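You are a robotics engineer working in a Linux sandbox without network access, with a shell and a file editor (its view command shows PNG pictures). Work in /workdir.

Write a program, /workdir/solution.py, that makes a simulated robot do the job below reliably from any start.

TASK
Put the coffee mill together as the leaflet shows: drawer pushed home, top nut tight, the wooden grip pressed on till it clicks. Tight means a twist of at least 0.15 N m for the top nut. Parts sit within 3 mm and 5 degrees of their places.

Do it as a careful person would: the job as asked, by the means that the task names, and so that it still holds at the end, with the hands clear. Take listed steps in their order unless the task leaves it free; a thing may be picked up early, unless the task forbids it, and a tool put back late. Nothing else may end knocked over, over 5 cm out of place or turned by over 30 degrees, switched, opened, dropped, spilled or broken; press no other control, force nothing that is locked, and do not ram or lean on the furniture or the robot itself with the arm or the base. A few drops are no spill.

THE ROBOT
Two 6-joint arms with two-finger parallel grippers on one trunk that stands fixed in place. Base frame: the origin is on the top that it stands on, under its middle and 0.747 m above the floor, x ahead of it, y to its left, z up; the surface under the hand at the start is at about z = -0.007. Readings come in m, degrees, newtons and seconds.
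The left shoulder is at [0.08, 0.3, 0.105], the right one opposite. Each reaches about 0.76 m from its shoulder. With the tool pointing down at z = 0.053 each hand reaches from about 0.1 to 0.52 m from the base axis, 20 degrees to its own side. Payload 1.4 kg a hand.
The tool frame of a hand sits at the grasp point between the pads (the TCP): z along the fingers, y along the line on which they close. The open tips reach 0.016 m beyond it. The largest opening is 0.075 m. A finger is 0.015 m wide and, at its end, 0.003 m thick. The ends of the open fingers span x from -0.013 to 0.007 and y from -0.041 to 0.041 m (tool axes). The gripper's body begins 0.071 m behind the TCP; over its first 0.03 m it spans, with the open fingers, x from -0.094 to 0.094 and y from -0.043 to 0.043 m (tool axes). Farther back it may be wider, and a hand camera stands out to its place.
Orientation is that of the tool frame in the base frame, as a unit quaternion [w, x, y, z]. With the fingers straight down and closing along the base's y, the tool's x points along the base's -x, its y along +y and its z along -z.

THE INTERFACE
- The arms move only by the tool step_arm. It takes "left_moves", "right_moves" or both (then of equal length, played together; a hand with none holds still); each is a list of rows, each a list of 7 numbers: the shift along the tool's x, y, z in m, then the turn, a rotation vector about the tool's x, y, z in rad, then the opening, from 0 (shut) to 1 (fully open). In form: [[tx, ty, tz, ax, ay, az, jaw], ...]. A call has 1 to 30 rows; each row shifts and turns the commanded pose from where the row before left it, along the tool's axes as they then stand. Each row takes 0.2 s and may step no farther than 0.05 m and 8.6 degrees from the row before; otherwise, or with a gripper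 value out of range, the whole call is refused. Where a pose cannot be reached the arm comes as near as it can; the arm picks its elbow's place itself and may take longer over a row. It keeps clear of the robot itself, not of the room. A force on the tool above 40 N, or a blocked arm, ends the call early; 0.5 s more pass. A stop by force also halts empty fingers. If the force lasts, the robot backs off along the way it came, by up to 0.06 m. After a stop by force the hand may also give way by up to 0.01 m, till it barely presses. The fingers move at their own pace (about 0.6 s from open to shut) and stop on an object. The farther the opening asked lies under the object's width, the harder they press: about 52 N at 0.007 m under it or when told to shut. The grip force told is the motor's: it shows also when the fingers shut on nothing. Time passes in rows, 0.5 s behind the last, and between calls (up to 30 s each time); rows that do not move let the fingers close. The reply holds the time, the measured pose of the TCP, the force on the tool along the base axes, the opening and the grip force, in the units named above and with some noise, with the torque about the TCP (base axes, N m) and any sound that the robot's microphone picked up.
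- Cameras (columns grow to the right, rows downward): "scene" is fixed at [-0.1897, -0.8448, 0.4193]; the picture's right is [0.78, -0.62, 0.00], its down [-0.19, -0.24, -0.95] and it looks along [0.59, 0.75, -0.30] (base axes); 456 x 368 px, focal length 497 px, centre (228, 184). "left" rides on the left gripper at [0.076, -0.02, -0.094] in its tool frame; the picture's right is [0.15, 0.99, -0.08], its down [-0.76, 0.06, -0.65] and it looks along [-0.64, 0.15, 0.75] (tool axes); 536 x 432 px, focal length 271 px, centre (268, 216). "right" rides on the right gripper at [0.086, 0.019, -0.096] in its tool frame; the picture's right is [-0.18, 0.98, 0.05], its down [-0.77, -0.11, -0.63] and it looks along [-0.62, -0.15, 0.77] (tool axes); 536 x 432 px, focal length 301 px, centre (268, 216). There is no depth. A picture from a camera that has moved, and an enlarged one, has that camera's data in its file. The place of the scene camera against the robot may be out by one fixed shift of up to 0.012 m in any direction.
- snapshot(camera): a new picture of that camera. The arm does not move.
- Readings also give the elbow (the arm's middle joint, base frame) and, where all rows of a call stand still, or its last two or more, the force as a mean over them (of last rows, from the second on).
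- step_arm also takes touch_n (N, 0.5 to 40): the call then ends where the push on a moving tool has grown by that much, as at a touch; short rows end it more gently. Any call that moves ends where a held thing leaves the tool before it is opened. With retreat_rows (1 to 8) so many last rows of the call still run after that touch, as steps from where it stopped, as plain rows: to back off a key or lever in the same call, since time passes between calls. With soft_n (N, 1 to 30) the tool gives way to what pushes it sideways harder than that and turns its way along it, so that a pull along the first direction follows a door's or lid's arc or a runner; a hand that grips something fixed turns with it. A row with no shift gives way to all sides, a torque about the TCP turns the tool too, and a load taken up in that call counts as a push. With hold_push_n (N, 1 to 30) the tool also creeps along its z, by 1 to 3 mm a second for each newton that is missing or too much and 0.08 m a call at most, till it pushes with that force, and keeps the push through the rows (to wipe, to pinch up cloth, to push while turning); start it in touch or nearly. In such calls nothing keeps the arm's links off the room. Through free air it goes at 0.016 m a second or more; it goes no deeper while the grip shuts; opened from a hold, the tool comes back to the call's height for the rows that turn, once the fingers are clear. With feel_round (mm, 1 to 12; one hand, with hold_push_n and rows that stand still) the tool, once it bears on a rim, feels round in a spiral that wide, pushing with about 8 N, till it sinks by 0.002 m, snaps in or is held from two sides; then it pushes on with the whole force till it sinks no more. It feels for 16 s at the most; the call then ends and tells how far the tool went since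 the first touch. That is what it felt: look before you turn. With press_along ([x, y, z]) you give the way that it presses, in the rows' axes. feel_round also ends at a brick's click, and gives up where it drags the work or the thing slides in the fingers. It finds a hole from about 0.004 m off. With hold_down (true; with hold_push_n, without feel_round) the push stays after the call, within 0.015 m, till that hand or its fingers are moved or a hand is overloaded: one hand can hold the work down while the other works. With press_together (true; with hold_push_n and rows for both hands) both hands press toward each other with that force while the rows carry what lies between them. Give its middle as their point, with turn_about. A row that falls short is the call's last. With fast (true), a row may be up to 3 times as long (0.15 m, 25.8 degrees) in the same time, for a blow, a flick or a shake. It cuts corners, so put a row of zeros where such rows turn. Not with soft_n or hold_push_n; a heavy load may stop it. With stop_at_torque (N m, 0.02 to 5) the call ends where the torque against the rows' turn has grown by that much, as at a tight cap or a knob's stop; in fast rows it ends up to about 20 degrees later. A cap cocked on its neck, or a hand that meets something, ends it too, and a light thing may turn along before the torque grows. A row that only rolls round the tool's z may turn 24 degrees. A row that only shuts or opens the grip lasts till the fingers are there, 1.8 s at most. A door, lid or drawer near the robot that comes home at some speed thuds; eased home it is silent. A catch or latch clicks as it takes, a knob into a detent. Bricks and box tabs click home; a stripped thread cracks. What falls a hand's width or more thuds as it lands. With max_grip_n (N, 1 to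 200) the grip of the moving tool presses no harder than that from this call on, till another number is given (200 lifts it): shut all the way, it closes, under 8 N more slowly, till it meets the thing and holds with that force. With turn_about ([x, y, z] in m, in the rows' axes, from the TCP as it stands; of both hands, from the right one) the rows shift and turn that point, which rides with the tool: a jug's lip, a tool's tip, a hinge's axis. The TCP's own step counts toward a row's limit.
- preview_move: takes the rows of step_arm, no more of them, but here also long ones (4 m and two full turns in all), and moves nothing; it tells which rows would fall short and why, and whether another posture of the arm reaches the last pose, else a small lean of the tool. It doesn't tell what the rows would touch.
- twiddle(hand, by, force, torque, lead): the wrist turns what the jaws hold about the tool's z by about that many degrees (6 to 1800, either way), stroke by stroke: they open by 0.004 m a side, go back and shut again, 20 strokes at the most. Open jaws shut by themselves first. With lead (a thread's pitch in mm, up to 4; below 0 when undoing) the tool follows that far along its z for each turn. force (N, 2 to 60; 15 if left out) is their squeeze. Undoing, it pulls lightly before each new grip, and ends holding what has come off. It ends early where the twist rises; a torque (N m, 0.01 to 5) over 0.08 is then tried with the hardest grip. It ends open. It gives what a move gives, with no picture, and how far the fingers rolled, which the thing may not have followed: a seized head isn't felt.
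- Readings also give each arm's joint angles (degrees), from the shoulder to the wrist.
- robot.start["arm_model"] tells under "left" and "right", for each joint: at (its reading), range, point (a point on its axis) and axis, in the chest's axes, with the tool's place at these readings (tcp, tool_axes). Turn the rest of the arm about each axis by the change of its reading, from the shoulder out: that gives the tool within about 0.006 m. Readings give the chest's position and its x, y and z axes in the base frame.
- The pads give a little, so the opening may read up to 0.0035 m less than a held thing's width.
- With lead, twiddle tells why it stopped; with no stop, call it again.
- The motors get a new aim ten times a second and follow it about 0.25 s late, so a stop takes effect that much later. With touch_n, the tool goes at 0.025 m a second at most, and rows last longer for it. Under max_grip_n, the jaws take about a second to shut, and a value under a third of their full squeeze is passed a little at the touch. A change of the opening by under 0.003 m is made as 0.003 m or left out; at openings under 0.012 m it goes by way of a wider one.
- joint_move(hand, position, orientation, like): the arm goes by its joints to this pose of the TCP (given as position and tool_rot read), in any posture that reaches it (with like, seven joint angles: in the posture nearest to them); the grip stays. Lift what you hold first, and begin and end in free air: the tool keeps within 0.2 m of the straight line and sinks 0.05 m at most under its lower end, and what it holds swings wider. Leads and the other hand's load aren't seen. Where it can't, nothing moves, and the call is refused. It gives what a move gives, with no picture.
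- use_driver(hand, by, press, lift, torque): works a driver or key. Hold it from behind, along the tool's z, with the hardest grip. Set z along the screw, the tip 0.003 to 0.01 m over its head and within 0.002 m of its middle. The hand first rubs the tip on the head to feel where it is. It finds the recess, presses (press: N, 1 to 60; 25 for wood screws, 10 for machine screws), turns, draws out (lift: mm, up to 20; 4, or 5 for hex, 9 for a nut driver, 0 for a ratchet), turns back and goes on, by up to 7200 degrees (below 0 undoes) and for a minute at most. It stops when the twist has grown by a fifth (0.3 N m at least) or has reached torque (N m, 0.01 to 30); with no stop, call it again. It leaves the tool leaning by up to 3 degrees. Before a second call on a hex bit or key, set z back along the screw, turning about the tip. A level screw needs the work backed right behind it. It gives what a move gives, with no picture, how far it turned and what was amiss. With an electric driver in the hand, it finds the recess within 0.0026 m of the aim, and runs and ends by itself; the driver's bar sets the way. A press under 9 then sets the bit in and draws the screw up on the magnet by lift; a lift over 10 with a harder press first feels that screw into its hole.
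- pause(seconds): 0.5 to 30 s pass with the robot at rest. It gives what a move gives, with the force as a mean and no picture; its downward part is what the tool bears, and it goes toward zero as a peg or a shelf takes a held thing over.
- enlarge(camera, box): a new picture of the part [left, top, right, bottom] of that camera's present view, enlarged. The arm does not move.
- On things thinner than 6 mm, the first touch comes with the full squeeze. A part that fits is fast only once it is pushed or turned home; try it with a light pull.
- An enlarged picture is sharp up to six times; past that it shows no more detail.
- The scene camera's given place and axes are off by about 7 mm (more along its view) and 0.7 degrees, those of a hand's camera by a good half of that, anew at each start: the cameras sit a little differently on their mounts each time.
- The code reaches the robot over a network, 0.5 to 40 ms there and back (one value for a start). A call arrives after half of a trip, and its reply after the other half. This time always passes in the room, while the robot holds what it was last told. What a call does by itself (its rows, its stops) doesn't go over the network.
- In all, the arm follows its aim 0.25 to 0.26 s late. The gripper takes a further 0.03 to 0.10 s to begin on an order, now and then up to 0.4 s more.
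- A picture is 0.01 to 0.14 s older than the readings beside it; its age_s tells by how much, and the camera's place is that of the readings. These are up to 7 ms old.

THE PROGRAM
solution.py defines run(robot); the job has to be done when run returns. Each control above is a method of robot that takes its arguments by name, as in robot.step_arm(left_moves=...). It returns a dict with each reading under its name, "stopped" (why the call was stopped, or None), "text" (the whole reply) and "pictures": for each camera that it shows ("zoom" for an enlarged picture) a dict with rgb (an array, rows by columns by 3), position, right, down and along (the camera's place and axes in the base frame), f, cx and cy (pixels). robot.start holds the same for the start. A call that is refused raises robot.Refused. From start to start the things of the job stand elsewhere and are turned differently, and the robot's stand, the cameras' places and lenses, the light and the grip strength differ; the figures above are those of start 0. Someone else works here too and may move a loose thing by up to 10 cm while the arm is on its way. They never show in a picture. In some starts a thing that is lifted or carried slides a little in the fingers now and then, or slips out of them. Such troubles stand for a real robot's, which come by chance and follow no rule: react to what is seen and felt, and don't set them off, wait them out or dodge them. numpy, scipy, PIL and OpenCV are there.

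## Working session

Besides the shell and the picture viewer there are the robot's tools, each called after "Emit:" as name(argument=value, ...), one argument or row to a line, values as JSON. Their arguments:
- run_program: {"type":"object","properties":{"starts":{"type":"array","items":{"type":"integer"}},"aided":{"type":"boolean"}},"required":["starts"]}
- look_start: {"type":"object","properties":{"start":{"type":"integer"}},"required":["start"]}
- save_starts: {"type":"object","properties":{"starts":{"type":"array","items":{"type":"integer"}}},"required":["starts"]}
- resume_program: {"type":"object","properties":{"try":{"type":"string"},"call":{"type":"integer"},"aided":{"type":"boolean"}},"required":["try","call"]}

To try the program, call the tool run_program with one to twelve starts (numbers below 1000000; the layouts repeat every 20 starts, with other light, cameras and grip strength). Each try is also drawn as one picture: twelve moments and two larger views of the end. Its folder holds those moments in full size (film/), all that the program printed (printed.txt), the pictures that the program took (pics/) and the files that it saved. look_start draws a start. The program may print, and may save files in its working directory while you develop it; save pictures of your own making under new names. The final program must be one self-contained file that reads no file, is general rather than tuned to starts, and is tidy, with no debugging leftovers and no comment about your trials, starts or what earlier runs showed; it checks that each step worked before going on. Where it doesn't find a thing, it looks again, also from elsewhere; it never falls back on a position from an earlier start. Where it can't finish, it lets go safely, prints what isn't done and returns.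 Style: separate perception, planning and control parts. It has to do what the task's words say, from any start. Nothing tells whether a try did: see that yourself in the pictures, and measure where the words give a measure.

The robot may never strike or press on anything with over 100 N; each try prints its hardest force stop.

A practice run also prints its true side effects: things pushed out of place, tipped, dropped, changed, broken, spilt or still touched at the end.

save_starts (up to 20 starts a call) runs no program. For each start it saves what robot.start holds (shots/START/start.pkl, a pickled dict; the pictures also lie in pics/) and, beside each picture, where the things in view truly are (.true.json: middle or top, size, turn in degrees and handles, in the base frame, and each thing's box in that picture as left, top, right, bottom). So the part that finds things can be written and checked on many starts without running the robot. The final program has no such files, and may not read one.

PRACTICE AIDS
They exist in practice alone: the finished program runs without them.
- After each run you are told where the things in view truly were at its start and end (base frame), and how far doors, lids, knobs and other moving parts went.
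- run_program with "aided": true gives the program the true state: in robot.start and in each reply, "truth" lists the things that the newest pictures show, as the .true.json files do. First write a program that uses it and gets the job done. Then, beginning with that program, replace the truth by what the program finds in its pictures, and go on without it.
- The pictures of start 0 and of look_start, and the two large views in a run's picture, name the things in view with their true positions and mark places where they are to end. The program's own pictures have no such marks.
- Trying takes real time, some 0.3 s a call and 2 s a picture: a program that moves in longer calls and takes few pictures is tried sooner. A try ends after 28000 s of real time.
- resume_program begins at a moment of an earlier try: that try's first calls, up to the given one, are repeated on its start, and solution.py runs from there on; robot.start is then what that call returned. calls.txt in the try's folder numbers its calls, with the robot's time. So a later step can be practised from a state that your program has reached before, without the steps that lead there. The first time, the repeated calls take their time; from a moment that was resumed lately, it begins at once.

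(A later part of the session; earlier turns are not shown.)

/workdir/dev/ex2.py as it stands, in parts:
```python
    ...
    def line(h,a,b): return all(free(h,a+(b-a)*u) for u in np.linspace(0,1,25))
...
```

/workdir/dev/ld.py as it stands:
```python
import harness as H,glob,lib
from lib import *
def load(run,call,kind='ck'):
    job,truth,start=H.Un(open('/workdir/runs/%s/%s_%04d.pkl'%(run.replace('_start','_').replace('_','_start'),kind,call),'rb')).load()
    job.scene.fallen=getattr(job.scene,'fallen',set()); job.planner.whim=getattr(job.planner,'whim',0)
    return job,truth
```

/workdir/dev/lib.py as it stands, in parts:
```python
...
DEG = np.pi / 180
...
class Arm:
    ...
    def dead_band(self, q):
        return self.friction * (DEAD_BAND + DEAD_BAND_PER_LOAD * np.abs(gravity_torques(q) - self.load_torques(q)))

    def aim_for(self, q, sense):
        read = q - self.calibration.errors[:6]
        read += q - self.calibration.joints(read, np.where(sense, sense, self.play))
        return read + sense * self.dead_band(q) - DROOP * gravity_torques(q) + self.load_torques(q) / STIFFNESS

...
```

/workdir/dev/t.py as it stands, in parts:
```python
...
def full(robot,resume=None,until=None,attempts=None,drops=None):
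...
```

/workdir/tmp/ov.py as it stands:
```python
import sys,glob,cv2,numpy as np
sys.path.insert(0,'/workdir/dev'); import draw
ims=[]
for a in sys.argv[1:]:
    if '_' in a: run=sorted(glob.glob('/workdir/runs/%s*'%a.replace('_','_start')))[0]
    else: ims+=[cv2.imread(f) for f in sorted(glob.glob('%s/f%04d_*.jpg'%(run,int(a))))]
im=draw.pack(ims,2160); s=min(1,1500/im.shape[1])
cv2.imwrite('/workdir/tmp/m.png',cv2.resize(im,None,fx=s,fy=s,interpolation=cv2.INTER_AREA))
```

Emit:
run_program(
  starts=[125,126,127,128,129,130],
  aided=true,
)

```text
start 125: the program ran to its end; ended at 1491 s after 984 calls; force stops 0; side effects: none; picture: runs/051_start125/film.png
truly, at the start (base frame, m): mill body middle [0.332, -0.029, 0.042], turned 118.0 degrees; mill drawer middle [0.267, 0.219, 0.008], turned 64.0 degrees; burr shaft middle [0.472, -0.112, 0.065], turned 34.0 degrees; ring burr middle [0.262, -0.254, 0.002], turned 35.0 degrees; copper hopper middle [0.274, 0.364, 0.021], turned 57.0 degrees; hopper lid middle [0.373, 0.163, 0.002], turned -96.0 degrees; thrust collar middle [0.48, -0.226, -0.003], turned 108.0 degrees; crank middle [0.358, -0.287, 0.005], turned -13.0 degrees; tube cap middle [0.445, 0.424, 0.0], turned -88.0 degrees; tube cap middle [0.377, 0.434, 0.0], turned -79.0 degrees; burr holder middle [0.472, -0.112, 0.003], turned -104.0 degrees; tube cap middle [0.537, 0.469, 0.0], turned -102.0 degrees; scrap tray middle [0.388, -0.529, 0.008], turned -72.0 degrees; tube cap middle [0.384, 0.534, 0.0], turned -80.0 degrees; tube cap middle [0.484, 0.551, 0.0], turned -117.0 degrees; tube cap middle [0.292, 0.557, 0.0], turned -71.0 degrees
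truly, at the end (base frame, m): mill body middle [0.308, -0.014, 0.042], turned -120.0 degrees; mill drawer middle [0.296, -0.008, 0.02], turned -120.0 degrees; burr shaft middle [0.307, -0.015, 0.118], turned -93.0 degrees; copper hopper middle [0.307, -0.015, 0.109], turned -64.0 degrees; hopper lid middle [0.373, 0.163, 0.002], turned -96.0 degrees; thrust collar middle [0.48, -0.226, -0.003], turned 108.0 degrees; crank middle [0.303, -0.055, 0.177], turned -97.0 degrees; top nut middle [0.308, -0.016, 0.185], turned -104.0 degrees; crank grip middle [0.298, -0.095, 0.189], turned -140.0 degrees; tube cap middle [0.305, 0.485, 0.0], turned -105.0 degrees; tube cap middle [0.292, 0.557, 0.0], turned -71.0 degrees; tube cap middle [0.384, 0.534, 0.0], turned -80.0 degrees; scrap tray middle [0.388, -0.529, 0.008], turned -72.0 degrees; burr holder middle [0.474, -0.112, 0.003], turned -104.0 degrees; tube cap middle [0.537, 0.469, 0.0], turned -102.0 degrees
To put the ring on: an arm was stopped in row 4 (right hand): the held thing left the tool; the commanded pose is now the measured one.
DONE
984 calls 2326s

start 126: the program ran to its end; ended at 936 s after 648 calls; force stops 0; side effects: cm nut is still touched; picture: runs/051_start126/film.png
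truly, at the start (base frame, m): mill body middle [0.405, -0.061, 0.05], turned 104.0 degrees; mill drawer middle [0.291, 0.072, 0.016], turned 104.0 degrees; burr shaft middle [0.437, -0.176, 0.074], turned -90.0 degrees; ring burr middle [0.29, -0.121, 0.009], turned 105.0 degrees; copper hopper middle [0.425, 0.227, 0.029], turned 52.0 degrees; hopper lid middle [0.427, 0.08, 0.01], turned -22.0 degrees; thrust collar middle [0.228, -0.128, 0.004], turned -95.0 degrees; crank middle [0.354, -0.302, 0.013], turned -141.0 degrees; top nut middle [0.199, -0.227, 0.008], turned 174.0 degrees; crank grip middle [0.128, -0.162, 0.011], turned -174.0 degrees; tube cap middle [0.397, 0.321, 0.007], turned -55.0 degrees; tube cap middle [0.301, 0.371, 0.007], turned -130.0 degrees; burr holder middle [0.437, -0.176, 0.011], turned -82.0 degrees; tube cap middle [0.394, 0.44, 0.007], turned -88.0 degrees; tube cap middle [0.329, 0.438, 0.007], turned -88.0 degrees; tube cap middle [0.469, 0.464, 0.007], turned -58.0 degrees
truly, at the end (base frame, m): mill body middle [0.274, 0.009, 0.05], turned 179.0 degrees; burr shaft middle [0.274, 0.01, 0.128], turned -38.0 degrees; ring burr middle [0.274, 0.01, 0.099], turned -1.0 degrees; copper hopper middle [0.274, 0.01, 0.119], turned 81.0 degrees; hopper lid middle [0.427, 0.08, 0.01], turned -22.0 degrees; thrust collar middle [0.228, -0.128, 0.004], turned -95.0 degrees; crank middle [0.268, -0.031, 0.188], turned -98.0 degrees; top nut middle [0.276, 0.012, 0.219], turned -117.0 degrees; crank grip middle [0.128, -0.162, 0.011], turned -174.0 degrees; burr holder middle [0.438, -0.176, 0.011], turned -82.0 degrees; tube cap middle [0.397, 0.321, 0.007], turned -55.0 degrees; tube cap middle [0.301, 0.371, 0.007], turned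 -130.0 degrees; leaflet middle [0.627, -0.018, 0.123], turned -88.0 degrees; tube cap middle [0.329, 0.438, 0.007], turned -88.0 degrees; tube cap middle [0.255, 0.461, 0.007], turned -105.0 degrees; tube cap middle [0.394, 0.44, 0.007], turned -88.0 degrees
To put the nut on: an arm was stopped in row 7 (right hand): the held thing left the tool; the commanded pose is now the measured one.
To put the nut on: the nut has shifted.
To put the nut on: the nut isn't where it was.
To put the nut on: the nut doesn't show in the hand as it should.
To put the nut on: the nut doesn't show in the hand as it should.
To put the nut on: the nut doesn't show in the hand as it should.
To put the nut on: the nut doesn't show in the hand as it should.
GAVE UP put the nut on it didn't work in 7 attempts
648 calls 1009s

start 127: the program ran to its end; ended at 1903 s after 1264 calls; force stops 0; side effects: none; picture: runs/051_start127/film.png
truly, at the start (base frame, m): mill body middle [0.307, 0.004, 0.048], turned 113.0 degrees; mill drawer middle [0.207, 0.168, 0.014], turned -102.0 degrees; burr shaft middle [0.488, -0.168, 0.072], turned 68.0 degrees; ring burr middle [0.389, 0.221, 0.007], turned 63.0 degrees; copper hopper middle [0.287, 0.345, 0.027], turned 92.0 degrees; hopper lid middle [0.521, 0.355, 0.008], turned -163.0 degrees; thrust collar middle [0.592, -0.248, 0.002], turned -60.0 degrees; crank middle [0.457, -0.307, 0.011], turned -160.0 degrees; top nut middle [0.412, 0.038, 0.006], turned 18.0 degrees; crank grip middle [0.319, -0.124, 0.009], turned 2.0 degrees; tube cap middle [0.376, 0.406, 0.006], turned -44.0 degrees; tube cap middle [0.446, 0.432, 0.006], turned -79.0 degrees; burr holder middle [0.488, -0.168, 0.009], turned -103.0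 degrees; tube cap middle [0.303, 0.44, 0.006], turned -87.0 degrees; tube cap middle [0.517, 0.468, 0.006], turned -81.0 degrees; tube cap middle [0.465, 0.562, 0.006], turned -98.0 degrees
truly, at the end (base frame, m): mill body middle [0.278, 0.012, 0.048], turned -17.0 degrees; mill drawer middle [0.274, -0.001, 0.026], turned -17.0 degrees; burr shaft middle [0.278, 0.012, 0.124], turned -97.0 degrees; ring burr middle [0.278, 0.011, 0.096], turned -15.0 degrees; copper hopper middle [0.278, 0.012, 0.115], turned 62.0 degrees; hopper lid middle [0.521, 0.355, 0.008], turned -163.0 degrees; thrust collar middle [0.592, -0.248, 0.002], turned -60.0 degrees; crank middle [0.284, 0.053, 0.185], turned 81.0 degrees; top nut middle [0.278, 0.014, 0.192], turned 35.0 degrees; crank grip middle [0.291, 0.093, 0.196], turned -147.0 degrees; tube cap middle [0.303, 0.44, 0.006], turned -87.0 degrees; tube cap middle [0.376, 0.406, 0.006], turned -44.0 degrees; tube cap middle [0.328, 0.5, 0.006], turned -80.0 degrees; tube cap middle [0.446, 0.432, 0.006], turned -79.0 degrees; tube cap middle [0.517, 0.468, 0.006], turned -81.0 degrees; burr holder middle [0.49, -0.167, 0.009], turned -102.0 degrees
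To put the ring on: the ring doesn't go down.
To put the ring on: an arm was stopped in row 19 (left hand): the held thing left the tool; the commanded pose is now the measured one.
To put the nut on: the collar isn't where it was.
To put the grip on: the grip doesn't go down.
DONE
1264 calls 3097s

start 128: the program ran to its end; ended at 292 s after 183 calls; force stops 0; side effects: cm case is still touched; picture: runs/051_start128/film.png
truly, at the start (base frame, m): mill body middle [0.237, -0.314, 0.049], turned -89.0 degrees; mill drawer middle [0.194, 0.008, 0.015], turned 127.0 degrees; burr shaft middle [0.381, -0.353, 0.073], turned 108.0 degrees; ring burr middle [0.323, -0.55, 0.008], turned 47.0 degrees; copper hopper middle [0.378, -0.025, 0.028], turned 158.0 degrees; hopper lid middle [0.301, -0.133, 0.008], turned -150.0 degrees; thrust collar middle [0.397, -0.263, 0.002], turned -60.0 degrees; crank middle [0.082, -0.582, 0.011], turned 143.0 degrees; top nut middle [0.18, -0.481, 0.006], turned 48.0 degrees; crank grip middle [0.393, -0.434, 0.009], turned -117.0 degrees; burr holder middle [0.381, -0.353, 0.009], turned -94.0 degrees; tube cap middle [0.407, 0.181, 0.006], turned -114.0 degrees; leaflet middle [0.567, -0.243, 0.139], turned -89.0 degrees; leaflet middle [0.554, 0.388, 0.139], turned -87.0 degrees; dose stand middle [0.302, 0.41, 0.018], turned -75.0 degrees; tube cap middle [0.225, 0.252, 0.006], turned -32.0 degrees
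truly, at the end (base frame, m): mill body middle [0.226, -0.204, 0.08], turned 37.0 degrees; mill drawer middle [0.267, -0.462, 0.015], turned 68.0 degrees; burr shaft middle [0.381, -0.353, 0.073], turned 108.0 degrees; ring burr middle [0.323, -0.55, 0.008], turned 47.0 degrees; copper hopper middle [0.378, -0.025, 0.028], turned 158.0 degrees; hopper lid middle [0.368, -0.165, 0.008], turned 179.0 degrees; thrust collar middle [0.397, -0.263, 0.002], turned -60.0 degrees; crank middle [0.082, -0.582, 0.011], turned 143.0 degrees; top nut middle [0.18, -0.481, 0.006], turned 48.0 degrees; crank grip middle [0.393, -0.434, 0.009], turned -117.0 degrees; tube cap middle [0.189, 0.111, 0.006], turned -129.0 degrees; tube cap middle [0.28, 0.193, 0.006], turned -87.0 degrees; tube cap middle [0.225, 0.252, 0.006], turned -32.0 degrees; tube cap middle [0.312, 0.139, 0.006], turned -73.0 degrees; tube cap middle [0.345, 0.197, 0.006], turned -87.0 degrees; tube cap middle [0.373, 0.102, 0.006], turned -31.0 degrees
To put the drawer in: the drawer isn't where it was.
To put the drawer in: an arm was stopped short.
To put the drawer in: an arm was stopped short.
To put the drawer in: an arm was stopped short.
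To put the drawer in: an arm was stopped short.
To put the drawer in: an arm was stopped short.
To put the drawer in: an arm was stopped short.
GAVE UP put the drawer in it didn't work in 7 attempts
183 calls 374s

start 129: the program ran to its end; ended at 1516 s after 998 calls; force stops 0; side effects: none; picture: runs/051_start129/film.png
truly, at the start (base frame, m): mill body middle [0.401, 0.08, 0.053], turned -85.0 degrees; mill drawer middle [0.467, 0.376, 0.018], turned 150.0 degrees; burr shaft middle [0.341, -0.17, 0.078], turned -139.0 degrees; ring burr middle [0.379, -0.357, 0.01], turned -163.0 degrees; copper hopper middle [0.326, 0.242, 0.031], turned 99.0 degrees; hopper lid middle [0.148, 0.062, 0.011], turned 112.0 degrees; thrust collar middle [0.165, -0.197, 0.005], turned -177.0 degrees; crank middle [0.309, -0.084, 0.014], turned 33.0 degrees; top nut middle [0.218, -0.184, 0.009], turned -152.0 degrees; crank grip middle [0.49, -0.27, 0.012], turned 14.0 degrees; tube cap middle [0.378, 0.408, 0.008], turned -94.0 degrees; burr holder middle [0.341, -0.17, 0.012], turned -98.0 degrees; tube cap middle [0.281, 0.417, 0.008], turned -150.0 degrees; tube cap middle [0.346, 0.502, 0.008], turned -127.0 degrees; tube cap middle [0.469, 0.505, 0.008], turned -47.0 degrees; tube cap middle [0.403, 0.526, 0.008], turned -118.0 degrees
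truly, at the end (base frame, m): mill body middle [0.317, -0.002, 0.053], turned -61.0 degrees; mill drawer middle [0.304, -0.008, 0.03], turned -61.0 degrees; burr shaft middle [0.316, -0.004, 0.133], turned 141.0 degrees; copper hopper middle [0.316, -0.004, 0.124], turned 41.0 degrees; hopper lid middle [0.148, 0.062, 0.011], turned 112.0 degrees; thrust collar middle [0.165, -0.197, 0.005], turned -177.0 degrees; crank middle [0.31, -0.047, 0.196], turned -99.0 degrees; top nut middle [0.316, -0.006, 0.204], turned -46.0 degrees; crank grip middle [0.303, -0.089, 0.208], turned -84.0 degrees; tube cap middle [0.281, 0.417, 0.008], turned -150.0 degrees; tube cap middle [0.378, 0.408, 0.008], turned -94.0 degrees; tube cap middle [0.215, 0.45, 0.008], turned -52.0 degrees; burr holder middle [0.341, -0.169, 0.012], turned -98.0 degrees; tube cap middle [0.346, 0.502, 0.008], turned -127.0 degrees; tube cap middle [0.203, 0.509, 0.008], turned -62.0 degrees; tube cap middle [0.403, 0.526, 0.008], turned -118.0 degrees
DONE
998 calls 2670s

start 130: the program ran to its end; ended at 1522 s after 1023 calls; force stops 0; side effects: none; picture: runs/051_start130/film.png
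truly, at the start (base frame, m): mill body middle [0.222, -0.033, 0.049], turned 34.0 degrees; mill drawer middle [0.437, 0.103, 0.015], turned 75.0 degrees; burr shaft middle [0.407, -0.221, 0.073], turned -177.0 degrees; ring burr middle [0.247, -0.257, 0.008], turned -39.0 degrees; copper hopper middle [0.355, 0.269, 0.028], turned -8.0 degrees; hopper lid middle [0.412, -0.047, 0.009], turned -59.0 degrees; thrust collar middle [0.372, -0.435, 0.003], turned -170.0 degrees; crank middle [0.439, -0.388, 0.011], turned -129.0 degrees; top nut middle [0.372, -0.104, 0.007], turned 168.0 degrees; crank grip middle [0.413, -0.132, 0.01], turned 70.0 degrees; tube cap middle [0.432, 0.357, 0.006], turned -91.0 degrees; tube cap middle [0.357, 0.357, 0.006], turned -75.0 degrees; burr holder middle [0.407, -0.221, 0.01], turned -68.0 degrees; tube cap middle [0.513, 0.337, 0.006], turned -83.0 degrees; tube cap middle [0.245, 0.333, 0.006], turned -80.0 degrees; tube cap middle [0.302, 0.424, 0.006], turned -69.0 degrees
truly, at the end (base frame, m): mill body middle [0.256, 0.027, 0.049], turned -4.0 degrees; mill drawer middle [0.255, 0.014, 0.027], turned -4.0 degrees; burr shaft middle [0.256, 0.027, 0.127], turned 89.0 degrees; copper hopper middle [0.256, 0.027, 0.117], turned -28.0 degrees; hopper lid middle [0.412, -0.047, 0.009], turned -59.0 degrees; thrust collar middle [0.372, -0.435, 0.003], turned -170.0 degrees; crank middle [0.259, 0.068, 0.188], turned 86.0 degrees; top nut middle [0.257, 0.028, 0.195], turned -162.0 degrees; crank grip middle [0.262, 0.109, 0.2], turned 178.0 degrees; tube cap middle [0.245, 0.333, 0.006], turned -80.0 degrees; tube cap middle [0.357, 0.357, 0.006], turned -75.0 degrees; tube cap middle [0.302, 0.424, 0.006], turned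 -69.0 degrees; tube cap middle [0.234, 0.419, 0.006], turned -124.0 degrees; tube cap middle [0.432, 0.357, 0.006], turned -91.0 degrees; burr holder middle [0.409, -0.221, 0.01], turned -68.0 degrees; tube cap middle [0.458, 0.444, 0.006], turned -105.0 degrees
To put the ring on: the ring doesn't go down.
To check that the drawer is home: the drawer isn't where it was.
DONE
1023 calls 2492s
```

```bash
cd /workdir && cat > tmp/h3.py <<'EOF'
import sys,re,glob
import numpy as np, cv2
ims=[]
for d in sys.argv[1:]:
  R=np.array([[float(x) for x in l.split()[3:]] for l in open('/workdir/runs/'+d.replace('_','_start')+'/log.txt') if l.split()[2]=='fine'])
  e=np.flatnonzero(R[:,0]>0)[-1]
  sn=np.unwrap(R[:,5]-R[:,3],period=360); sn-=sn[e]; cs=(R[:,4]-R[:,5]+20)%60-20
  idx=np.r_[max(e-85,0):e+1,len(R)-28:len(R)]
  img=np.full((260,1400,3),255,np.uint8)
  for t in np.arange(0,.8,.1): cv2.line(img,(0,int(220-t*300)),(1400,int(220-t*300)),(210,210,210))
  for y,c in ((R[:,2],(0,0,0)),(cs/50,(0,0,255)),((sn+60)/100,(255,0,0))):
    cv2.polylines(img,[np.array([(12*k,int(220-y[i]*300)) for k,i in enumerate(idx)])],False,c,2)
  for k,i in enumerate(idx):
    if R[i,1]==0 or i==e: cv2.line(img,(12*k,0),(12*k,260),(0,200,0),1+2*int(i==e))
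  cv2.putText(img,d,(20,30),0,.6,0,2); ims.append(img)
cv2.imwrite('tmp/m.png',np.vstack(ims))
EOF
python3 tmp/h3.py 051_125 051_127 051_129 051_130
```

```text
(no output)
```

View /workdir/tmp/m.png

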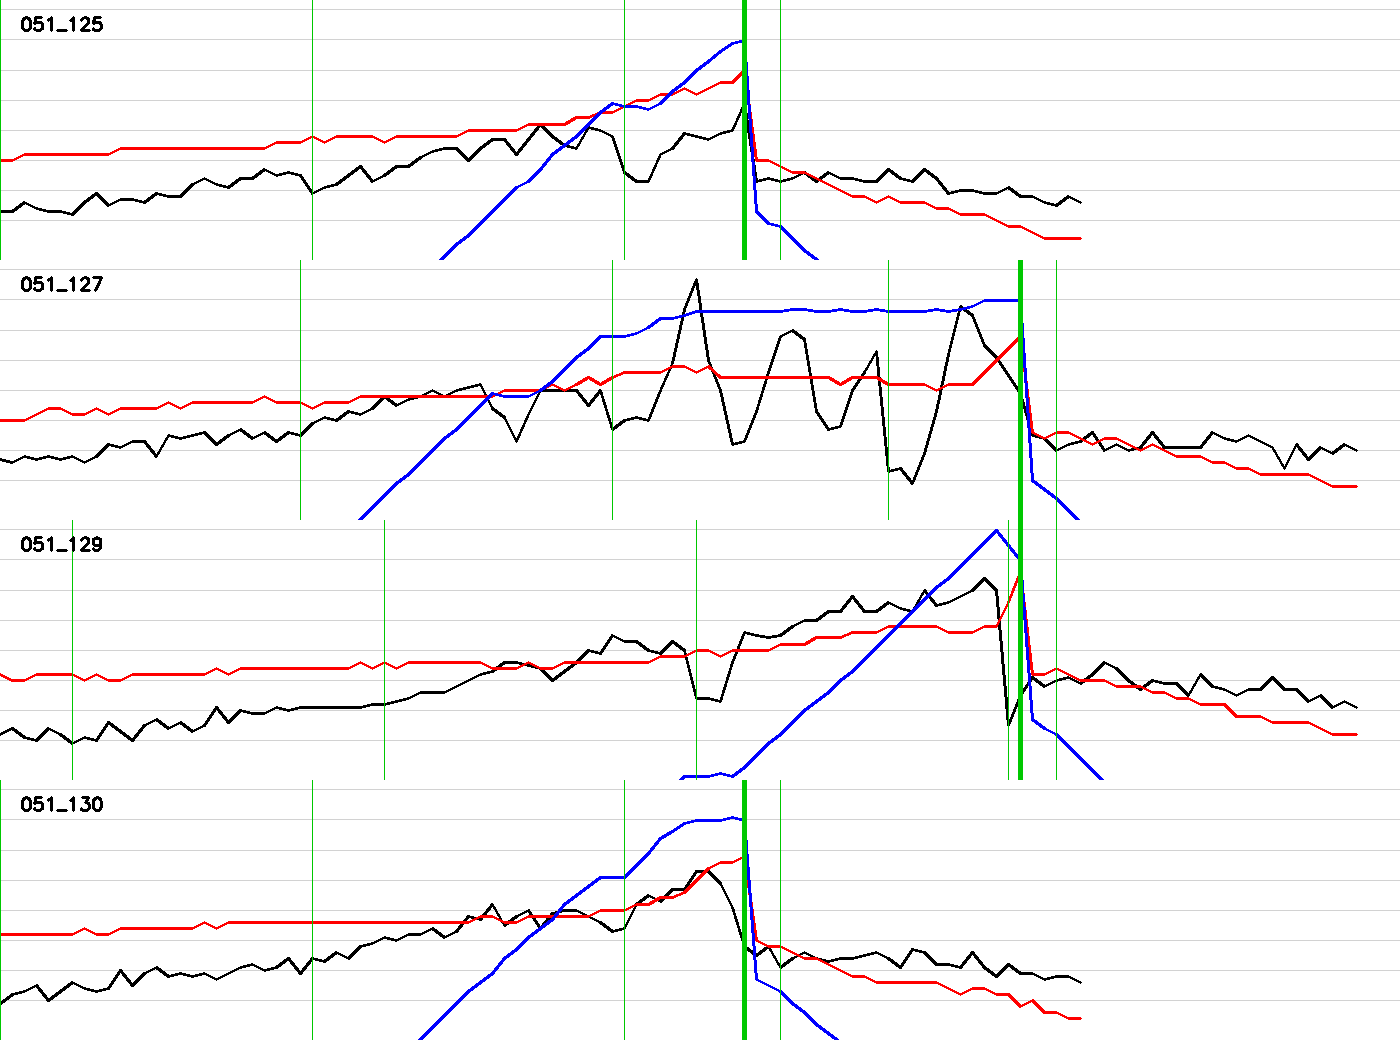

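```bash
cd /workdir && cat > tmp/h4.py <<'EOF'
import sys,re,glob
import numpy as np
np.set_printoptions(precision=2,suppress=True,linewidth=220)
for d in sys.argv[1:]:
  R=np.array([[float(x) for x in l.split()[3:]] for l in open('/workdir/runs/'+d.replace('_','_start')+'/log.txt') if l.split()[2]=='fine'])
  e=np.flatnonzero(R[:,0]>0)[-1]
  sn=np.unwrap(R[:,5]-R[:,3],period=360); sn-=sn[e]; cs=(R[:,4]-R[:,5]+20)%60-20
  print(d,'fwd', ' '.join('%d:%d/%d'%(sn[k:k+6].mean(),100*np.median(R[k:k+6,2]),cs[k:k+6].mean()) for k in range(max(e-125,0),e-4,6)))
  print('  rev',' '.join('%d:%d/%d'%(sn[k:k+4].mean(),100*R[k:k+4,2].mean(),cs[k:k+4].mean()) for k in range(e+1,len(R),4)))
EOF
python3 tmp/h4.py 051_125 051_127 051_129 051_130
```

```text
051_125 fwd -204:3/10 -181:6/11 -157:8/12 -133:14/12 -111:13/13 -89:18/13 -66:24/14 -44:27/15 -24:26/18 -15:25/21
  rev 0:0/26 0:0/26 0:-2/26 0:0/26 0:0/26 -1:0/26 -1:-1/26 -1:-1/26 0:-2/25 -1:0/26 0:1/25 0:0/25 0:-1/25 -1:-2/26 -1:-1/26 -1:0/26 -1:0/26 -1:0/26 -1:1/26 -1:-2/25 -1:-2/26 -6:19/25 -21:20/22 -32:20/18 -43:15/13 -55:13/10 -67:14/8 -81:14/4 -95:14/3 -111:12/2 -125:9/0 -138:6/-2 -149:7/-3
051_127 fwd -304:6/9 -280:4/9 -256:4/8 -233:7/9 -210:27/9 -197:26/9 -187:20/9 -165:7/11 -143:11/11 -121:15/12 -100:15/13 -78:21/13 -55:28/14 -35:27/14 -24:30/15 -10:20/17 -4:39/18 -3:41/17 -3:26/16 -3:6/15 0:43/19
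  rev 0:0/24 0:2/24 0:1/23 0:3/23 0:1/23 0:2/23 0:0/23 0:1/23 -1:1/23 0:2/22 0:1/22 0:0/23 0:3/23 0:1/23 -1:0/23 -1:3/23 0:2/22 -1:2/22 0:2/21 -1:1/22 0:1/21 -3:16/19 -14:21/14 -27:20/10 -43:17/10 -57:14/8 -71:12/7 -86:10/6 -101:12/4 -116:13/3 -131:10/1 -146:9/0 -157:11/-1
051_129 fwd -350:3/9 -327:2/10 -303:4/10 -279:2/10 -255:1/10 -231:4/10 -207:7/11 -184:11/12 -161:11/12 -140:16/13 -116:24/12 -102:27/12 -81:31/13 -70:20/14 -52:39/16 -30:43/18 -7:47/18
  rev 0:-1/28 0:0/28 0:0/28 0:-1/28 0:0/28 0:2/28 0:-1/28 0:2/28 0:0/28 0:0/27 -1:1/27 -1:0/27 0:0/27 0:-1/26 0:0/26 0:-1/26 0:1/26 -1:1/26 -1:2/27 -1:-1/27 -1:0/27 -3:22/26 -16:32/24 -28:29/19 -39:32/15 -51:22/11 -64:20/10 -80:21/9 -94:18/7 -108:18/5 -122:18/3 -138:14/2 -148:12/1
051_130 fwd -197:2/11 -174:4/11 -151:9/12 -128:10/12 -106:14/13 -82:20/13 -59:25/13 -37:28/13 -19:27/14 -3:37/18
  rev 0:0/24 0:0/24 0:0/24 0:0/24 0:-1/24 0:0/24 0:-2/24 0:-2/25 0:0/25 0:0/25 0:-1/25 0:0/25 0:0/25 0:0/26 0:2/26 0:1/26 0:1/26 0:0/26 0:1/26 0:0/26 0:2/26 -3:23/25 -14:21/21 -24:24/16 -37:21/13 -50:17/9 -62:13/7 -75:14/4 -90:14/3 -105:12/2 -120:11/1 -134:8/-1 -145:7/-3
```

```bash
cd /workdir
./ev 051_128 72 900 'fit|TEXT' | cut -c1-330 | tail -32
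```

```text
129 fit f0129_8_drawer drawer .88 | [-.9 .6 .9 -.2 .2 -.6] [-3. 2.3 0 .3 .1 -.1]
129 site [255. -30 0] 180.00 cost 5.07 inf ['drawer']
132 fit f0132_9_mill mill .72 | [3.2 4.1 1.1 0 0 -.3]
132 take drawer right 16.06
135 fit f0135_10_drawer drawer .89 | [2. -3.4 .1 1.1 -.4 .2]
141 fit f0141_11_drawer drawer .92 | [-.7 1.3 -.9 -1.1 .6 -.2] [-.9 -1.2 -.5 0 0 .2]
147 fit f0147_12_drawer drawer .88 | [-.2 -1. .6 .1 .1 -.3] [-.2 -1.8 .5 -.2 .1 .1]
149 fit f0149_13_drawer drawer .89 | [-.3 0 .2 0 0 -.2]
155 fit f0155_14_drawer drawer .84 | [-.3 0 2.2 0 0 0]
155 site [255. -30 0] 180.00 cost 3.85 inf []
158 fit f0158_15_mill mill .75 | [-3.5 2. -.9 0 0 1.6]
158 take mill right 1.47
162 fit f0162_16_mill mill .66 | [-.1 -6.4 1.2 0 0 -1.2] [1.6 -1.5 -.6 -.2 -.1 -.1]
167 fit f0167_17_mill mill .68 | [.1 -.7 -1. 0 0 -.5]
172 fit f0172_18_mill mill .67 | [-.6 .7 1.3 .4 .4 .2]
173 TEXT right hand out of reach, approached as far as the arm can: row 25 (row 25: joint 4 at its end (1 is at the shoulder); short by .006 m and 7.0 degrees)
173 TROUBLE an arm was stopped short
173 MARK put the drawer in
175 TEXT right hand out of reach, approached as far as the arm can: row 1 (row 1: joint 4 at its end (1 is at the shoulder); short by .007 m and .0 degrees)
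175 TROUBLE an arm was stopped short
175 MARK put the drawer in
177 TEXT right hand out of reach, approached as far as the arm can: row 1 (row 1: joint 4 at its end (1 is at the shoulder); short by .007 m and .0 degrees)
177 TROUBLE an arm was stopped short
177 MARK put the drawer in
179 TEXT right hand out of reach, approached as far as the arm can: row 1 (row 1: joint 4 at its end (1 is at the shoulder); short by .007 m and .0 degrees)
179 TROUBLE an arm was stopped short
179 MARK put the drawer in
181 TEXT right hand out of reach, approached as far as the arm can: row 1 (row 1: joint 4 at its end (1 is at the shoulder); short by .008 m and .0 degrees)
181 TROUBLE an arm was stopped short
181 MARK put the drawer in
183 TEXT right hand out of reach, approached as far as the arm can: row 1 (row 1: joint 4 at its end (1 is at the shoulder); short by .007 m and .0 degrees)
183 TROUBLE an arm was stopped short
```

```bash
cd /workdir && grep -n "MARK put the nut" runs/051_start126/log.txt | head -2; ./ev 051_126 480 900 'fit|TEXT' | awk '/MARK put the nut/{f=1} f' | cut -c1-250 | head -70
```

```text
595:378 478s MARK put the nut on
624:398 501s MARK put the nut on
581 MARK put the nut on
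585 fit f0585_80_mill mill .95 | [1.2 .7 -1. 0 0 0]
588 fit f0588_81_nut_mill nut .35 mill .00 drawer .00 shaft .69 ring .00 hopper .85 crank .85 | [.3 .1 .1 .3 .1 0] [1. 0 .9 0 0 -.1] [-.1 -.5 .2 -.3 -.2 -1.4] [.2 -1.5 1.8 .2 -.1 -.1]
588 TROUBLE the nut doesn't show in the hand as it should
588 MARK put the nut on
594 fit f0594_82_mill mill .67 | [-.7 1.1 -.3 0 0 -.3] [.2 1.8 -.7 .1 0 .1]
597 fit f0597_83_nut_mill nut .35 mill .00 drawer .00 shaft .80 ring .00 hopper .88 crank .82 | [.2 .1 .3 .4 1. 0] [1.4 -.9 1.4 0 0 0] [0 -.2 .1 -.2 -.1 -1.] [.5 -.9 .5 -.1 -.1 0]
597 TROUBLE the nut doesn't show in the hand as it should
597 MARK put the nut on
642 fit f0642_84_lid lid .80 | [.9 .1 -1.1 0 0 0] [.3 1.3 1.2 0 -.2 .1] [.2 1.1 .7 .1 -.1 .1] [-1. .3 1.2 0 -.1 0]
642 fit f0642_85_collar collar .48 | [.5 .3 -.3 0 0 0] [0 .4 .3 0 0 0] [0 -.2 .1 -.1 0 0]
642 fit f0642_86_holder holder .71 | [.9 1. .1 0 0 .7] [.5 0 .3 0 -.2 .1] [-.3 -.1 -.1 0 .1 -.1] [-.1 -.2 0 0 0 -.1]
642 fit f0642_87_grip grip .51 | [1.3 .8 -.1 0 0 6.8] [0 -.5 .3 -.2 0 .1] [0 .1 .2 0 0 0]
642 search grip .55 None
645 fit f0645_88_mill mill .67 | [.3 -.7 .2 0 0 .1] [.4 1.1 -.7 .1 0 .1]
648 fit f0648_89_nut_mill nut .38 mill .00 drawer .00 shaft .74 ring .00 hopper .88 crank .80 | [.1 .1 .1 .2 -.1 0] [.7 -.4 .6 0 0 -.1] [0 -.4 .2 -.3 -.1 -1.] [.1 -1. -.2 -.1 -.1 0]
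648 TROUBLE the nut doesn't show in the hand as it should
```

```bash
cd /workdir && ./ev 051_126 378 582 'fit|TEXT|gap' | grep -v " at " | cut -c1-200 | head -70; ./py tmp/ov.py 051_126 588
```

```text
378 fit f0378_58_crank_mill crank .77 mill .41 drawer .00 shaft .51 ring .30 hopper .73 | [-.6 -.4 -.1 1.5 .4 .8] [.2 -.9 .1 0 0 0] [.1 -.3 0 .7 -.1 .4] [.6 -1. 1.4 0 .3 .1]
378 placed crank [3.1 .1 3.2] TRUE crank c=[5.3 41. 189.5] yaw 83 tilt 3 z [173. 206.]
378 MARK put the nut on
381 fit f0381_59_mill mill .59 | [-.5 .5 -.5 0 0 1.] [.2 1.4 -.4 .1 0 .1]
381 take nut right .33
386 fit f0386_60_nut nut .67 | [1. -.6 -.2 0 0 0] [-.1 .5 .5 0 0 0]
392 fit f0392_61_nut nut .70 | [-.1 .1 .3 0 0 0] [-.1 .1 .3 0 0 0]
394 gap 22.30 23.30
397 fit f0397_62_nut nut .68 | [0 -.1 0 -.1 -.7 0] [-.1 0 .1 0 0 0]
398 TEXT stopped in row 7 (right hand): the held thing left the tool; the commanded pose is now the measured one
398 TROUBLE an arm was stopped in row 7 (right hand): the held thing left the tool; the commanded pose is now the measured one
398 MARK put the nut on
419 search nut .66 [196.7 -143. 5.6 .8]
423 fit f0423_63_nut nut .62 | [-.2 -.4 -.1 -6.4 -3. 0] [-.1 0 -.4 0 0 0]
426 fit f0426_64_mill mill .79 | [-1.2 -.4 .3 0 0 0] [-.2 3.5 -.4 .2 -.1 .1]
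426 take nut right .72
429 fit f0429_65_nut nut .56 | [1.7 0 .7 2.8 -14.3 0]
435 fit f0435_66_nut nut .58 | [11.6 -2.1 -2.7 3.2 12.7 0]
435 TROUBLE the nut has shifted
435 MARK put the nut on
440 fit f0440_67_mill mill .63 | [-.2 -.2 .3 0 0 0]
440 take nut right 1.57
443 fit f0443_68_nut nut .25 | [5.1 -.6 1.5 1.2 -2.2 0]
443 TROUBLE the nut isn't where it was
443 MARK put the nut on
463 search nut .62 [196.2 -142.7 5.6 1.7]
468 fit f0468_69_nut nut .66 | [.9 0 -.3 -7.3 1.2 0] [-.2 .5 -.6 0 0 0]
561 fit f0561_70_lid lid .84 | [.7 .1 -.9 0 0 0] [-.7 -.1 1. 0 0 0] [-.1 1.3 1. .1 -.1 .1] [.3 .5 -.8 0 -.1 0]
561 fit f0561_71_collar collar .81 | [.2 .7 -.7 0 0 0] [-.1 .5 .7 .1 0 0] [.2 -.3 .7 0 0 0] [.4 .3 .5 .1 -.1 0]
561 fit f0561_72_holder holder .94 | [.4 .1 .7 0 0 .3] [.1 0 -.2 0 0 0] [.1 .3 -.2 0 0 0] [.6 0 -.4 0 0 0]
561 fit f0561_73_grip grip .93 | [.3 0 -.4 0 0 -.3] [.1 .3 .2 0 0 0] [.2 0 .2 0 0 0] [.3 .1 .1 0 0 0]
561 fit f0561_74_nut nut .77 | [-1. 1.5 -1.7 .5 -1. 0] [-.2 .8 -.2 .2 0 0] [0 0 .5 0 0 0] [.3 .6 .1 .1 -.1 0]
563 fit f0563_75_mill mill .69 | [.1 0 .1 0 0 0]
563 take nut right .90
566 fit f0566_76_nut nut .62 | [.2 -.5 1.9 5. -17.8 0]
572 fit f0572_77_nut nut .62 | [-.4 .3 -.4 -.5 -.6 0]
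575 gap 22.40 23.30
578 fit f0578_78_nut nut .52 | [-.5 1. 1.7 -6.3 2.2 0] [-.4 -.2 0 0 .1 -.1]
581 fit f0581_79_nut_mill nut .34 mill .11 drawer .00 shaft .78 ring .18 hopper .80 crank .81 | [.2 .4 .2 -.7 -.6 0] [1. 1. -.2 0 0 -.1] [0 -.4 .1 -.3 .1 -1.4] [.1 -.8 .6 .1 .1 .1]
581 TROUBLE the nut doesn't show in the hand as it should
581 MARK put the nut on
```

View /workdir/tmp/m.png

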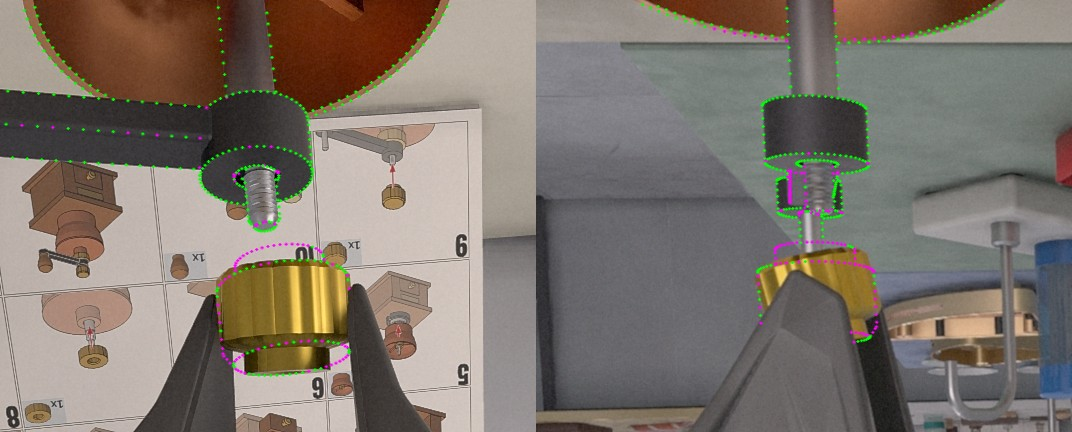

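```bash
cd /workdir && for f in runs/03[3-9]*/log.txt runs/04[1-6]*/log.txt runs/051*/log.txt; do awk -v f=$(basename $(dirname $f)) '$3=="take"{t=$4} /TEXT.*held thing left/{print f,$1,$2,t,$6,$7; s=1} s&&$3=="search"{print "      ",$0; s=0}' $f; done | cut -c1-120; ./ev 051_127 200 700 'TEXT' | cut -c1-170 | head -50
```

```text
034_start0 83 126s ring row 26
       103 176s search ring 0.44 None
038_start0 86 124s ring row 6
       106 173s search ring 0.49 [281.1 -13.5  10. ]
041_start107 108 156s drawer row 4
       128 206s search drawer 0.65 [196.7 168.9  18.7   0. ]
041_start108 109 161s drawer row 4
       132 221s search drawer 0.58 [201.9  16.4  18.5   0. ]
041_start111 117 177s drawer row 1
       140 238s search drawer 0.65 [205.  267.8  17.9   0. ]
041_start112 264 340s ring row 9
       286 394s search ring 0.34 None
043_start114 710 1069s nut row 15
043_start114 756 1160s nut row 13
043_start114 801 1243s nut row 14
043_start116 795 1172s nut row 12
043_start116 839 1263s nut row 13
043_start116 999 1546s nut row 12
043_start116 1045 1630s nut row 12
043_start116 1091 1718s nut row 11
043_start116 1221 1946s nut row 14
051_start125 267 323s ring row 4
       289 377s search ring 0.51 [ 263.1 -254.8   11.2    2.4]
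051_start126 398 501s nut row 7
       419 550s search nut 0.66 [ 196.7 -143.     5.6    0.8]
051_start127 390 492s ring row 19
       411 546s search ring 0.59 [372.8 216.6  11.1   1.2]
051_start127 968 1447s nut row 4
207 out 90.65 TRUE drawer c=[0 -104.1 28.5] yaw 0 tilt 1 z [11. 46.]
210 out 71.61 70 TRUE drawer c=[.8 -85.2 28.5] yaw 0 tilt 0 z [12. 47.]
213 out 35.46 34 TRUE drawer c=[.7 -48.8 28.5] yaw 0 tilt 1 z [11. 47.]
215 MARK push the drawer home
220 out 35.04 TRUE drawer c=[.5 -47.8 28.5] yaw 0 tilt 0 z [11. 46.]
235 out -.12 TRUE drawer c=[.7 -12.4 28.5] yaw 0 tilt 0 z [11. 46.]
235 MARK put the shaft on
238 take shaft right .36
263 gate [.1 .2 -4.7] TRUE shaft c=[1. 1.2 130.5] yaw 116 tilt 2 z [62. 201.]
267 seat shaft [.2 .3 .2] TRUE shaft c=[.6 -1. 126.5] yaw 116 tilt 0 z [58. 196.]
271 placed shaft [.4 .4 .3] TRUE shaft c=[.3 0 126.5] yaw 117 tilt 0 z [58. 196.]
271 MARK put the ring on
275 take ring left 2.51
303 gate [-.4 -.6 -2.7] TRUE ring c=[.6 -1. 108.5] yaw -12 tilt 1 z [98. 120]
307 seat ring [1.5 10.8 1.7] TRUE ring c=[1.2 .2 108.5] yaw -14 tilt 0 z [99. 119.]
314 seat ring [.4 12.7 1.6] TRUE ring c=[.3 0 110.5] yaw -13 tilt 2 z [100 123.]
332 gate [.4 .5 -2.8] TRUE ring c=[.6 -1. 108.5] yaw -9 tilt 2 z [98. 121.]
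336 seat ring [1.1 10.5 .6] TRUE ring c=[1.2 .2 108.5] yaw -10 tilt 0 z [99. 119.]
342 seat ring [1.7 12.1 .6] TRUE ring c=[1.9 1.5 110.5] yaw -17 tilt 1 z [100 122.]
361 gate [-.1 -.2 -2.9] TRUE ring c=[.6 -1. 108.5] yaw -4 tilt 3 z [98. 121.]
365 seat ring [.9 11.1 1.6] TRUE ring c=[1.2 .2 108.5] yaw -5 tilt 1 z [98. 120]
376 gate [-.4 -.2 -3.3] TRUE ring c=[.6 -1. 108.5] yaw -21 tilt 1 z [98. 120]
380 seat ring [1.1 11. 1.6] TRUE ring c=[.6 -1. 108.5] yaw -21 tilt 1 z [98. 120]
380 TROUBLE the ring doesn't go down
380 MARK put the ring on
390 TEXT stopped in row 19 (left hand): the held thing left the tool; the commanded pose is now the measured one
390 TROUBLE an arm was stopped in row 19 (left hand): the held thing left the tool; the commanded pose is now the measured one
390 MARK put the ring on
411 search ring .59 [372.8 216.6 11.1 1.2]
417 take ring left 2.44
440 gate [1.2 -.8 -4.] TRUE ring c=[.3 0 106.5] yaw -4 tilt 5 z [94. 120]
444 seat ring [2.6 7.1 2.1] TRUE ring c=[1. 1.2 105.5] yaw -4 tilt 9 z [91. 122.]
457 seat ring [1. 11.4 3.4] TRUE ring c=[-.7 -.3 109.5] yaw -4 tilt 5 z [97. 123.]
476 gate [.3 .5 -3.1] TRUE ring c=[-.7 -.3 108.5] yaw 2 tilt 2 z [97. 120]
480 seat ring [1.1 1.1 2.1] TRUE ring c=[0 .9 98.5] yaw 3 tilt 2 z [88. 110]
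484 placed ring [.5 .5 .9] TRUE ring c=[.3 0 98.5] yaw 3 tilt 0 z [88. 109.]
484 MARK put the hopper on
485 take hopper left .00
512 gate [0 .1 -7.1] TRUE hopper c=[.6 -1. 181.5] yaw 79 tilt 2 z [150 214.]
519 seat hopper [1.1 0 .2] TRUE hopper c=[1. 1.2 118.5] yaw 80 tilt 0 z [88. 149.]
523 placed hopper [.7 0 .2] TRUE hopper c=[1. 1.2 117.5] yaw 80 tilt 0 z [88. 148.]
523 MARK put the crank on
528 flats 57.08 TRUE shaft c=[0 .9 126.5] yaw 117 tilt 0 z [58. 196.]
529 take crank right .47
553 gate [.7 1.3 -5.3] TRUE crank c=[18.5 -32.1 205.5] yaw -63 tilt 3 z [191. 221.]
558 seat crank [1. 0 .8] TRUE crank c=[17.5 -32.4 188.5] yaw -63 tilt 1 z [175. 202.]
562 placed crank [1.6 0 2.1] TRUE crank c=[18.7 -36.2 186.5] yaw -63 tilt 2 z [172. 203.]
562 MARK put the nut on
566 take nut left .47
570 TROUBLE the collar isn't where it was
```

```bash
cd /workdir && grep -n "JOINT_M" src/*.py | cut -c1-200; grep -E "^17[2-7] " runs/051_start128/log.txt | cut -c1-230; ./py -c "
from ld import *
j,t=load('051_128',173)
for a in j.arms: print(a.side,a.read/DEG,a.q/DEG,a.aim_for(a.q,np.zeros(6))/DEG,a.calibration.errors[:6]/DEG, a.dead_band(a.q)/DEG)
"; ./py tmp/ov.py 051_127 278 284 290 294
```

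```text
src/10_geometry.py:109:JOINT_MIN = np.array([-148, -88, 2, -88, -88, -118]) * DEG
src/10_geometry.py:110:JOINT_MAX = np.array([148, 118, 175, 88, 88, 118]) * DEG
src/50_planning.py:18:    return np.minimum(q - JOINT_MIN, JOINT_MAX - q).min(-1)
src/50_planning.py:189:            nodes[2:] = np.clip(nodes[2:], JOINT_MIN + 5 * DEG, JOINT_MAX - 5 * DEG)
src/60_control.py:189:        if not all(np.all((path > JOINT_MIN - 3 * DEG) & (path < JOINT_MAX + 3 * DEG)) for path in paths.values()):
172 278s fit f0172_18_mill mill 0.67 | [-0.6  0.7  1.3  0.4  0.4  0.2]
173 284s TEXT right hand out of reach, approached as far as the arm can: row 25 (row 25: joint 4 at its end (1 is at the shoulder); short by 0.006 m and 7.0 degrees)
173 284s TROUBLE an arm was stopped short
173 284s MARK put the drawer in
174 285s    l at [219.6 164.1 105.8] miss [-0.1  0.2  0.1] dq [0.1 0.  0.  0.1 0.1 0. ] 000000 F [ 3.7 -0.9  0.4] gap 0.0
175 285s TEXT right hand out of reach, approached as far as the arm can: row 1 (row 1: joint 4 at its end (1 is at the shoulder); short by 0.007 m and 0.0 degrees)
175 285s TROUBLE an arm was stopped short
175 285s MARK put the drawer in
176 286s    l at [218.8 164.3 106.2] miss [-0.6  0.2  0.3] dq [ 0.   0.  -0.   0.2 -0.  -0. ] 000000 F [2.2 0.1 0. ] gap 0.0
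177 287s TEXT right hand out of reach, approached as far as the arm can: row 1 (row 1: joint 4 at its end (1 is at the shoulder); short by 0.007 m and 0.0 degrees)
177 287s TROUBLE an arm was stopped short
177 287s MARK put the drawer in
left [ -9.7   1.3 121.9  69.9  41.8  -1.1] [ -8.5   2.  122.5  69.5  42.7   2.1] [ -9.7   1.4 121.7  70.   41.9  -1.1] [ 1.3  0.5  0.5 -0.3  1.1  3.2] [0.4 0.8 0.9 0.8 1.  0.7]
right [ 26.9  -1.5 104.8  85.8   2.    7.3] [ 26.9  -1.2 104.9  81.1   0.4   7.7] [ 26.9  -2.2 103.8  87.3   1.9   7.3] [ 0.2  0.2 -0.1 -4.7 -1.6  0.3] [0.4 0.7 0.9 0.9 0.8 0.9]
```

```bash
cd /workdir && ./ev 051_127 271 308 'fit' | cut -c1-200; ./ev 051_130 72 2000 'fit' | awk '/MARK put the ring/{f=1} /MARK put the hopper/{f=0} f' | cut -c1-180 | head -24
```

```text
271 fit f0271_40_shaft_mill shaft .78 mill .80 drawer .00 | [.2 .4 .1 0 -.1 -2.3] [.2 -.1 -.3 0 0 0] [0 0 0 0 -.1 0] [.4 -1.4 -.8 0 0 -.1]
271 placed shaft [.4 .4 .3] TRUE shaft c=[.3 0 126.5] yaw 117 tilt 0 z [58. 196.]
271 MARK put the ring on
275 fit f0275_41_mill mill .68 | [-1.1 -.4 .5 0 0 .1] [-.5 -1.6 -.4 0 0 -.1]
275 take ring left 2.51
278 fit f0278_42_ring ring .79 | [-1.1 .7 .8 0 0 1.9]
283 fit f0283_43_ring ring .78 | [.3 -.1 -.4 0 0 0]
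288 fit f0288_44_ring ring .51 | [-.1 -.3 .7 0 -.3 -.5] [-.6 .8 2.1 .5 -.1 .2]
294 fit f0294_45_ring_mill ring .66 mill .78 drawer .71 shaft .86 | [-.1 -.1 -.8 .9 .1 2.4] [2. 1.2 .4 0 0 -.1] [-.2 -.2 0 0 0 0] [.7 1.2 .3 0 -.3 -.2]
300 fit f0300_46_ring_mill ring .69 mill .79 drawer .74 shaft .86 | [0 .1 0 -.4 .1 .9] [-1.5 -.7 -.8 0 0 -.1] [-.1 -.2 .3 -.1 .3 0] [-.8 .7 -.5 0 -.2 -.2]
303 gate [-.4 -.6 -2.7] TRUE ring c=[.6 -1. 108.5] yaw -12 tilt 1 z [98. 120]
306 fit f0306_47_ring_mill ring .57 mill .75 drawer .70 shaft .80 | [0 .1 .2 -1. 1.1 -.4] [1.2 1.1 -.5 0 0 .2] [-.1 -.1 -.1 0 .1 0] [.7 1.9 -.6 -.1 -.3 -.1]
307 seat ring [1.5 10.8 1.7] TRUE ring c=[1.2 .2 108.5] yaw -14 tilt 0 z [99. 119.]
260 MARK put the ring on
263 fit f0263_39_mill mill .73 | [-.2 2.7 .1 0 0 .3] [.3 2.4 -.3 .1 0 .2]
263 take ring right 1.67
268 fit f0268_40_ring ring .72 | [.6 -.4 .4 0 0 .3]
273 fit f0273_41_ring ring .73 | [.4 -.5 0 0 0 -.2]
278 fit f0278_42_ring ring .81 | [.1 .1 .3 -.2 -.2 0]
284 fit f0284_43_ring_mill ring .69 mill .80 drawer .00 shaft .70 | [0 .1 .2 -.6 -.2 -.2] [.4 -2. .6 0 0 -.2] [-.1 -.3 0 -.2 .1 0] [0 -1. .3 -.1 -.1 -.1]
287 fit f0287_44_ring_mill ring .66 mill .81 drawer .00 shaft .74 | [0 0 0 .1 .3 -.1] [-1.7 .8 .2 0 0 .1] [0 -.1 0 -.2 -.1 0] [-1.5 -.3 .4 -.1 -.1 -.2]
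293 gate [.2 0 -2.6] TRUE ring c=[0 1. 111.5] yaw 1 tilt 1 z [99. 122.]
296 fit f0296_45_ring_mill ring .70 mill .82 drawer .00 shaft .69 | [0 0 0 .1 -.1 .7] [.9 -.4 -.7 0 0 -.1] [-.1 -.1 -.1 -.1 0 0] [-.7 -.9 -.2 0 -.1 -.1]
297 seat ring [.3 10.5 1.2] TRUE ring c=[0 1. 110.5] yaw 0 tilt 2 z [99. 121.]
302 fit f0302_46_ring_mill ring .71 mill .77 drawer .00 shaft .70 | [0 .1 -.1 0 .2 -.1] [.9 -.5 .4 0 0 -.1] [0 -.1 0 0 0 0] [.1 -1.7 0 0 -.1 -.1]
303 seat ring [.9 12.7 .2] TRUE ring c=[0 1. 112.5] yaw 0 tilt 0 z [102. 123.]
305 fit f0305_47_ring_mill ring .70 mill .78 drawer .00 shaft .70 | [0 0 0 .1 .2 -.4] [.1 -.1 -.1 0 0 -.1] [0 0 .1 -.1 0 0] [.4 -2. -.1 0 -.2 -.1]
310 fit f0310_48_ring_mill ring .68 mill .77 drawer .00 shaft .71 | [0 .1 .1 0 -.3 0] [-.9 .3 0 0 0 .1] [0 .1 0 .1 .2 0] [-.4 -1.1 .1 -.1 -.1 -.2]
323 gate [-.2 .5 -2.1] TRUE ring c=[1. 0 111.5] yaw 5 tilt 1 z [99. 122.]
326 fit f0326_49_ring_mill ring .75 mill .83 drawer .00 shaft .67 | [-.2 .2 0 -3.3 -2.1 0] [-.7 .6 -.9 0 0 .1] [0 0 -.1 -.2 -.1 0] [-1.1 -.9 -.8 -.1 -.1 -.1]
327 seat ring [.4 9.8 3.] TRUE ring c=[0 1. 109.5] yaw 4 tilt 3 z [97. 122.]
331 fit f0331_50_ring_mill ring .70 mill .84 drawer .00 shaft .72 | [0 .1 -.1 -.7 -.3 -.2] [1. -.5 .7 0 0 -.1] [0 .1 0 .1 0 0] [-.3 -1.3 -.1 0 -.1 -.1]
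332 seat ring [1.2 13.5 .9] TRUE ring c=[-1. .9 113.5] yaw -4 tilt 1 z [102. 124.]
334 fit f0334_51_ring_mill ring .70 mill .82 drawer .00 shaft .73 | [0 0 0 .1 -.1 .1] [-.1 .1 0 0 0 0] [.1 .1 0 0 0 0] [-.5 -1.2 -.1 0 -.1 -.1]
338 fit f0338_52_ring_mill ring .70 mill .81 drawer .00 shaft .71 | [0 0 0 -.3 .1 -.2] [0 -.2 0 0 0 -.1] [0 -.1 0 0 0 0] [-.3 -1.3 -.2 -.1 -.1 -.2]
340 gate [.2 .4 -2.5] TRUE ring c=[1. 1. 110.5] yaw 9 tilt 1 z [99. 121.]
343 fit f0343_53_ring_mill ring .74 mill .80 drawer .00 shaft .73 | [-.2 .1 .1 -1.2 -1. -.1] [-1.2 .9 -.3 0 0 .2] [-.1 .1 0 0 0 0] [-1.6 -.6 -.4 0 -.1 -.1]
```

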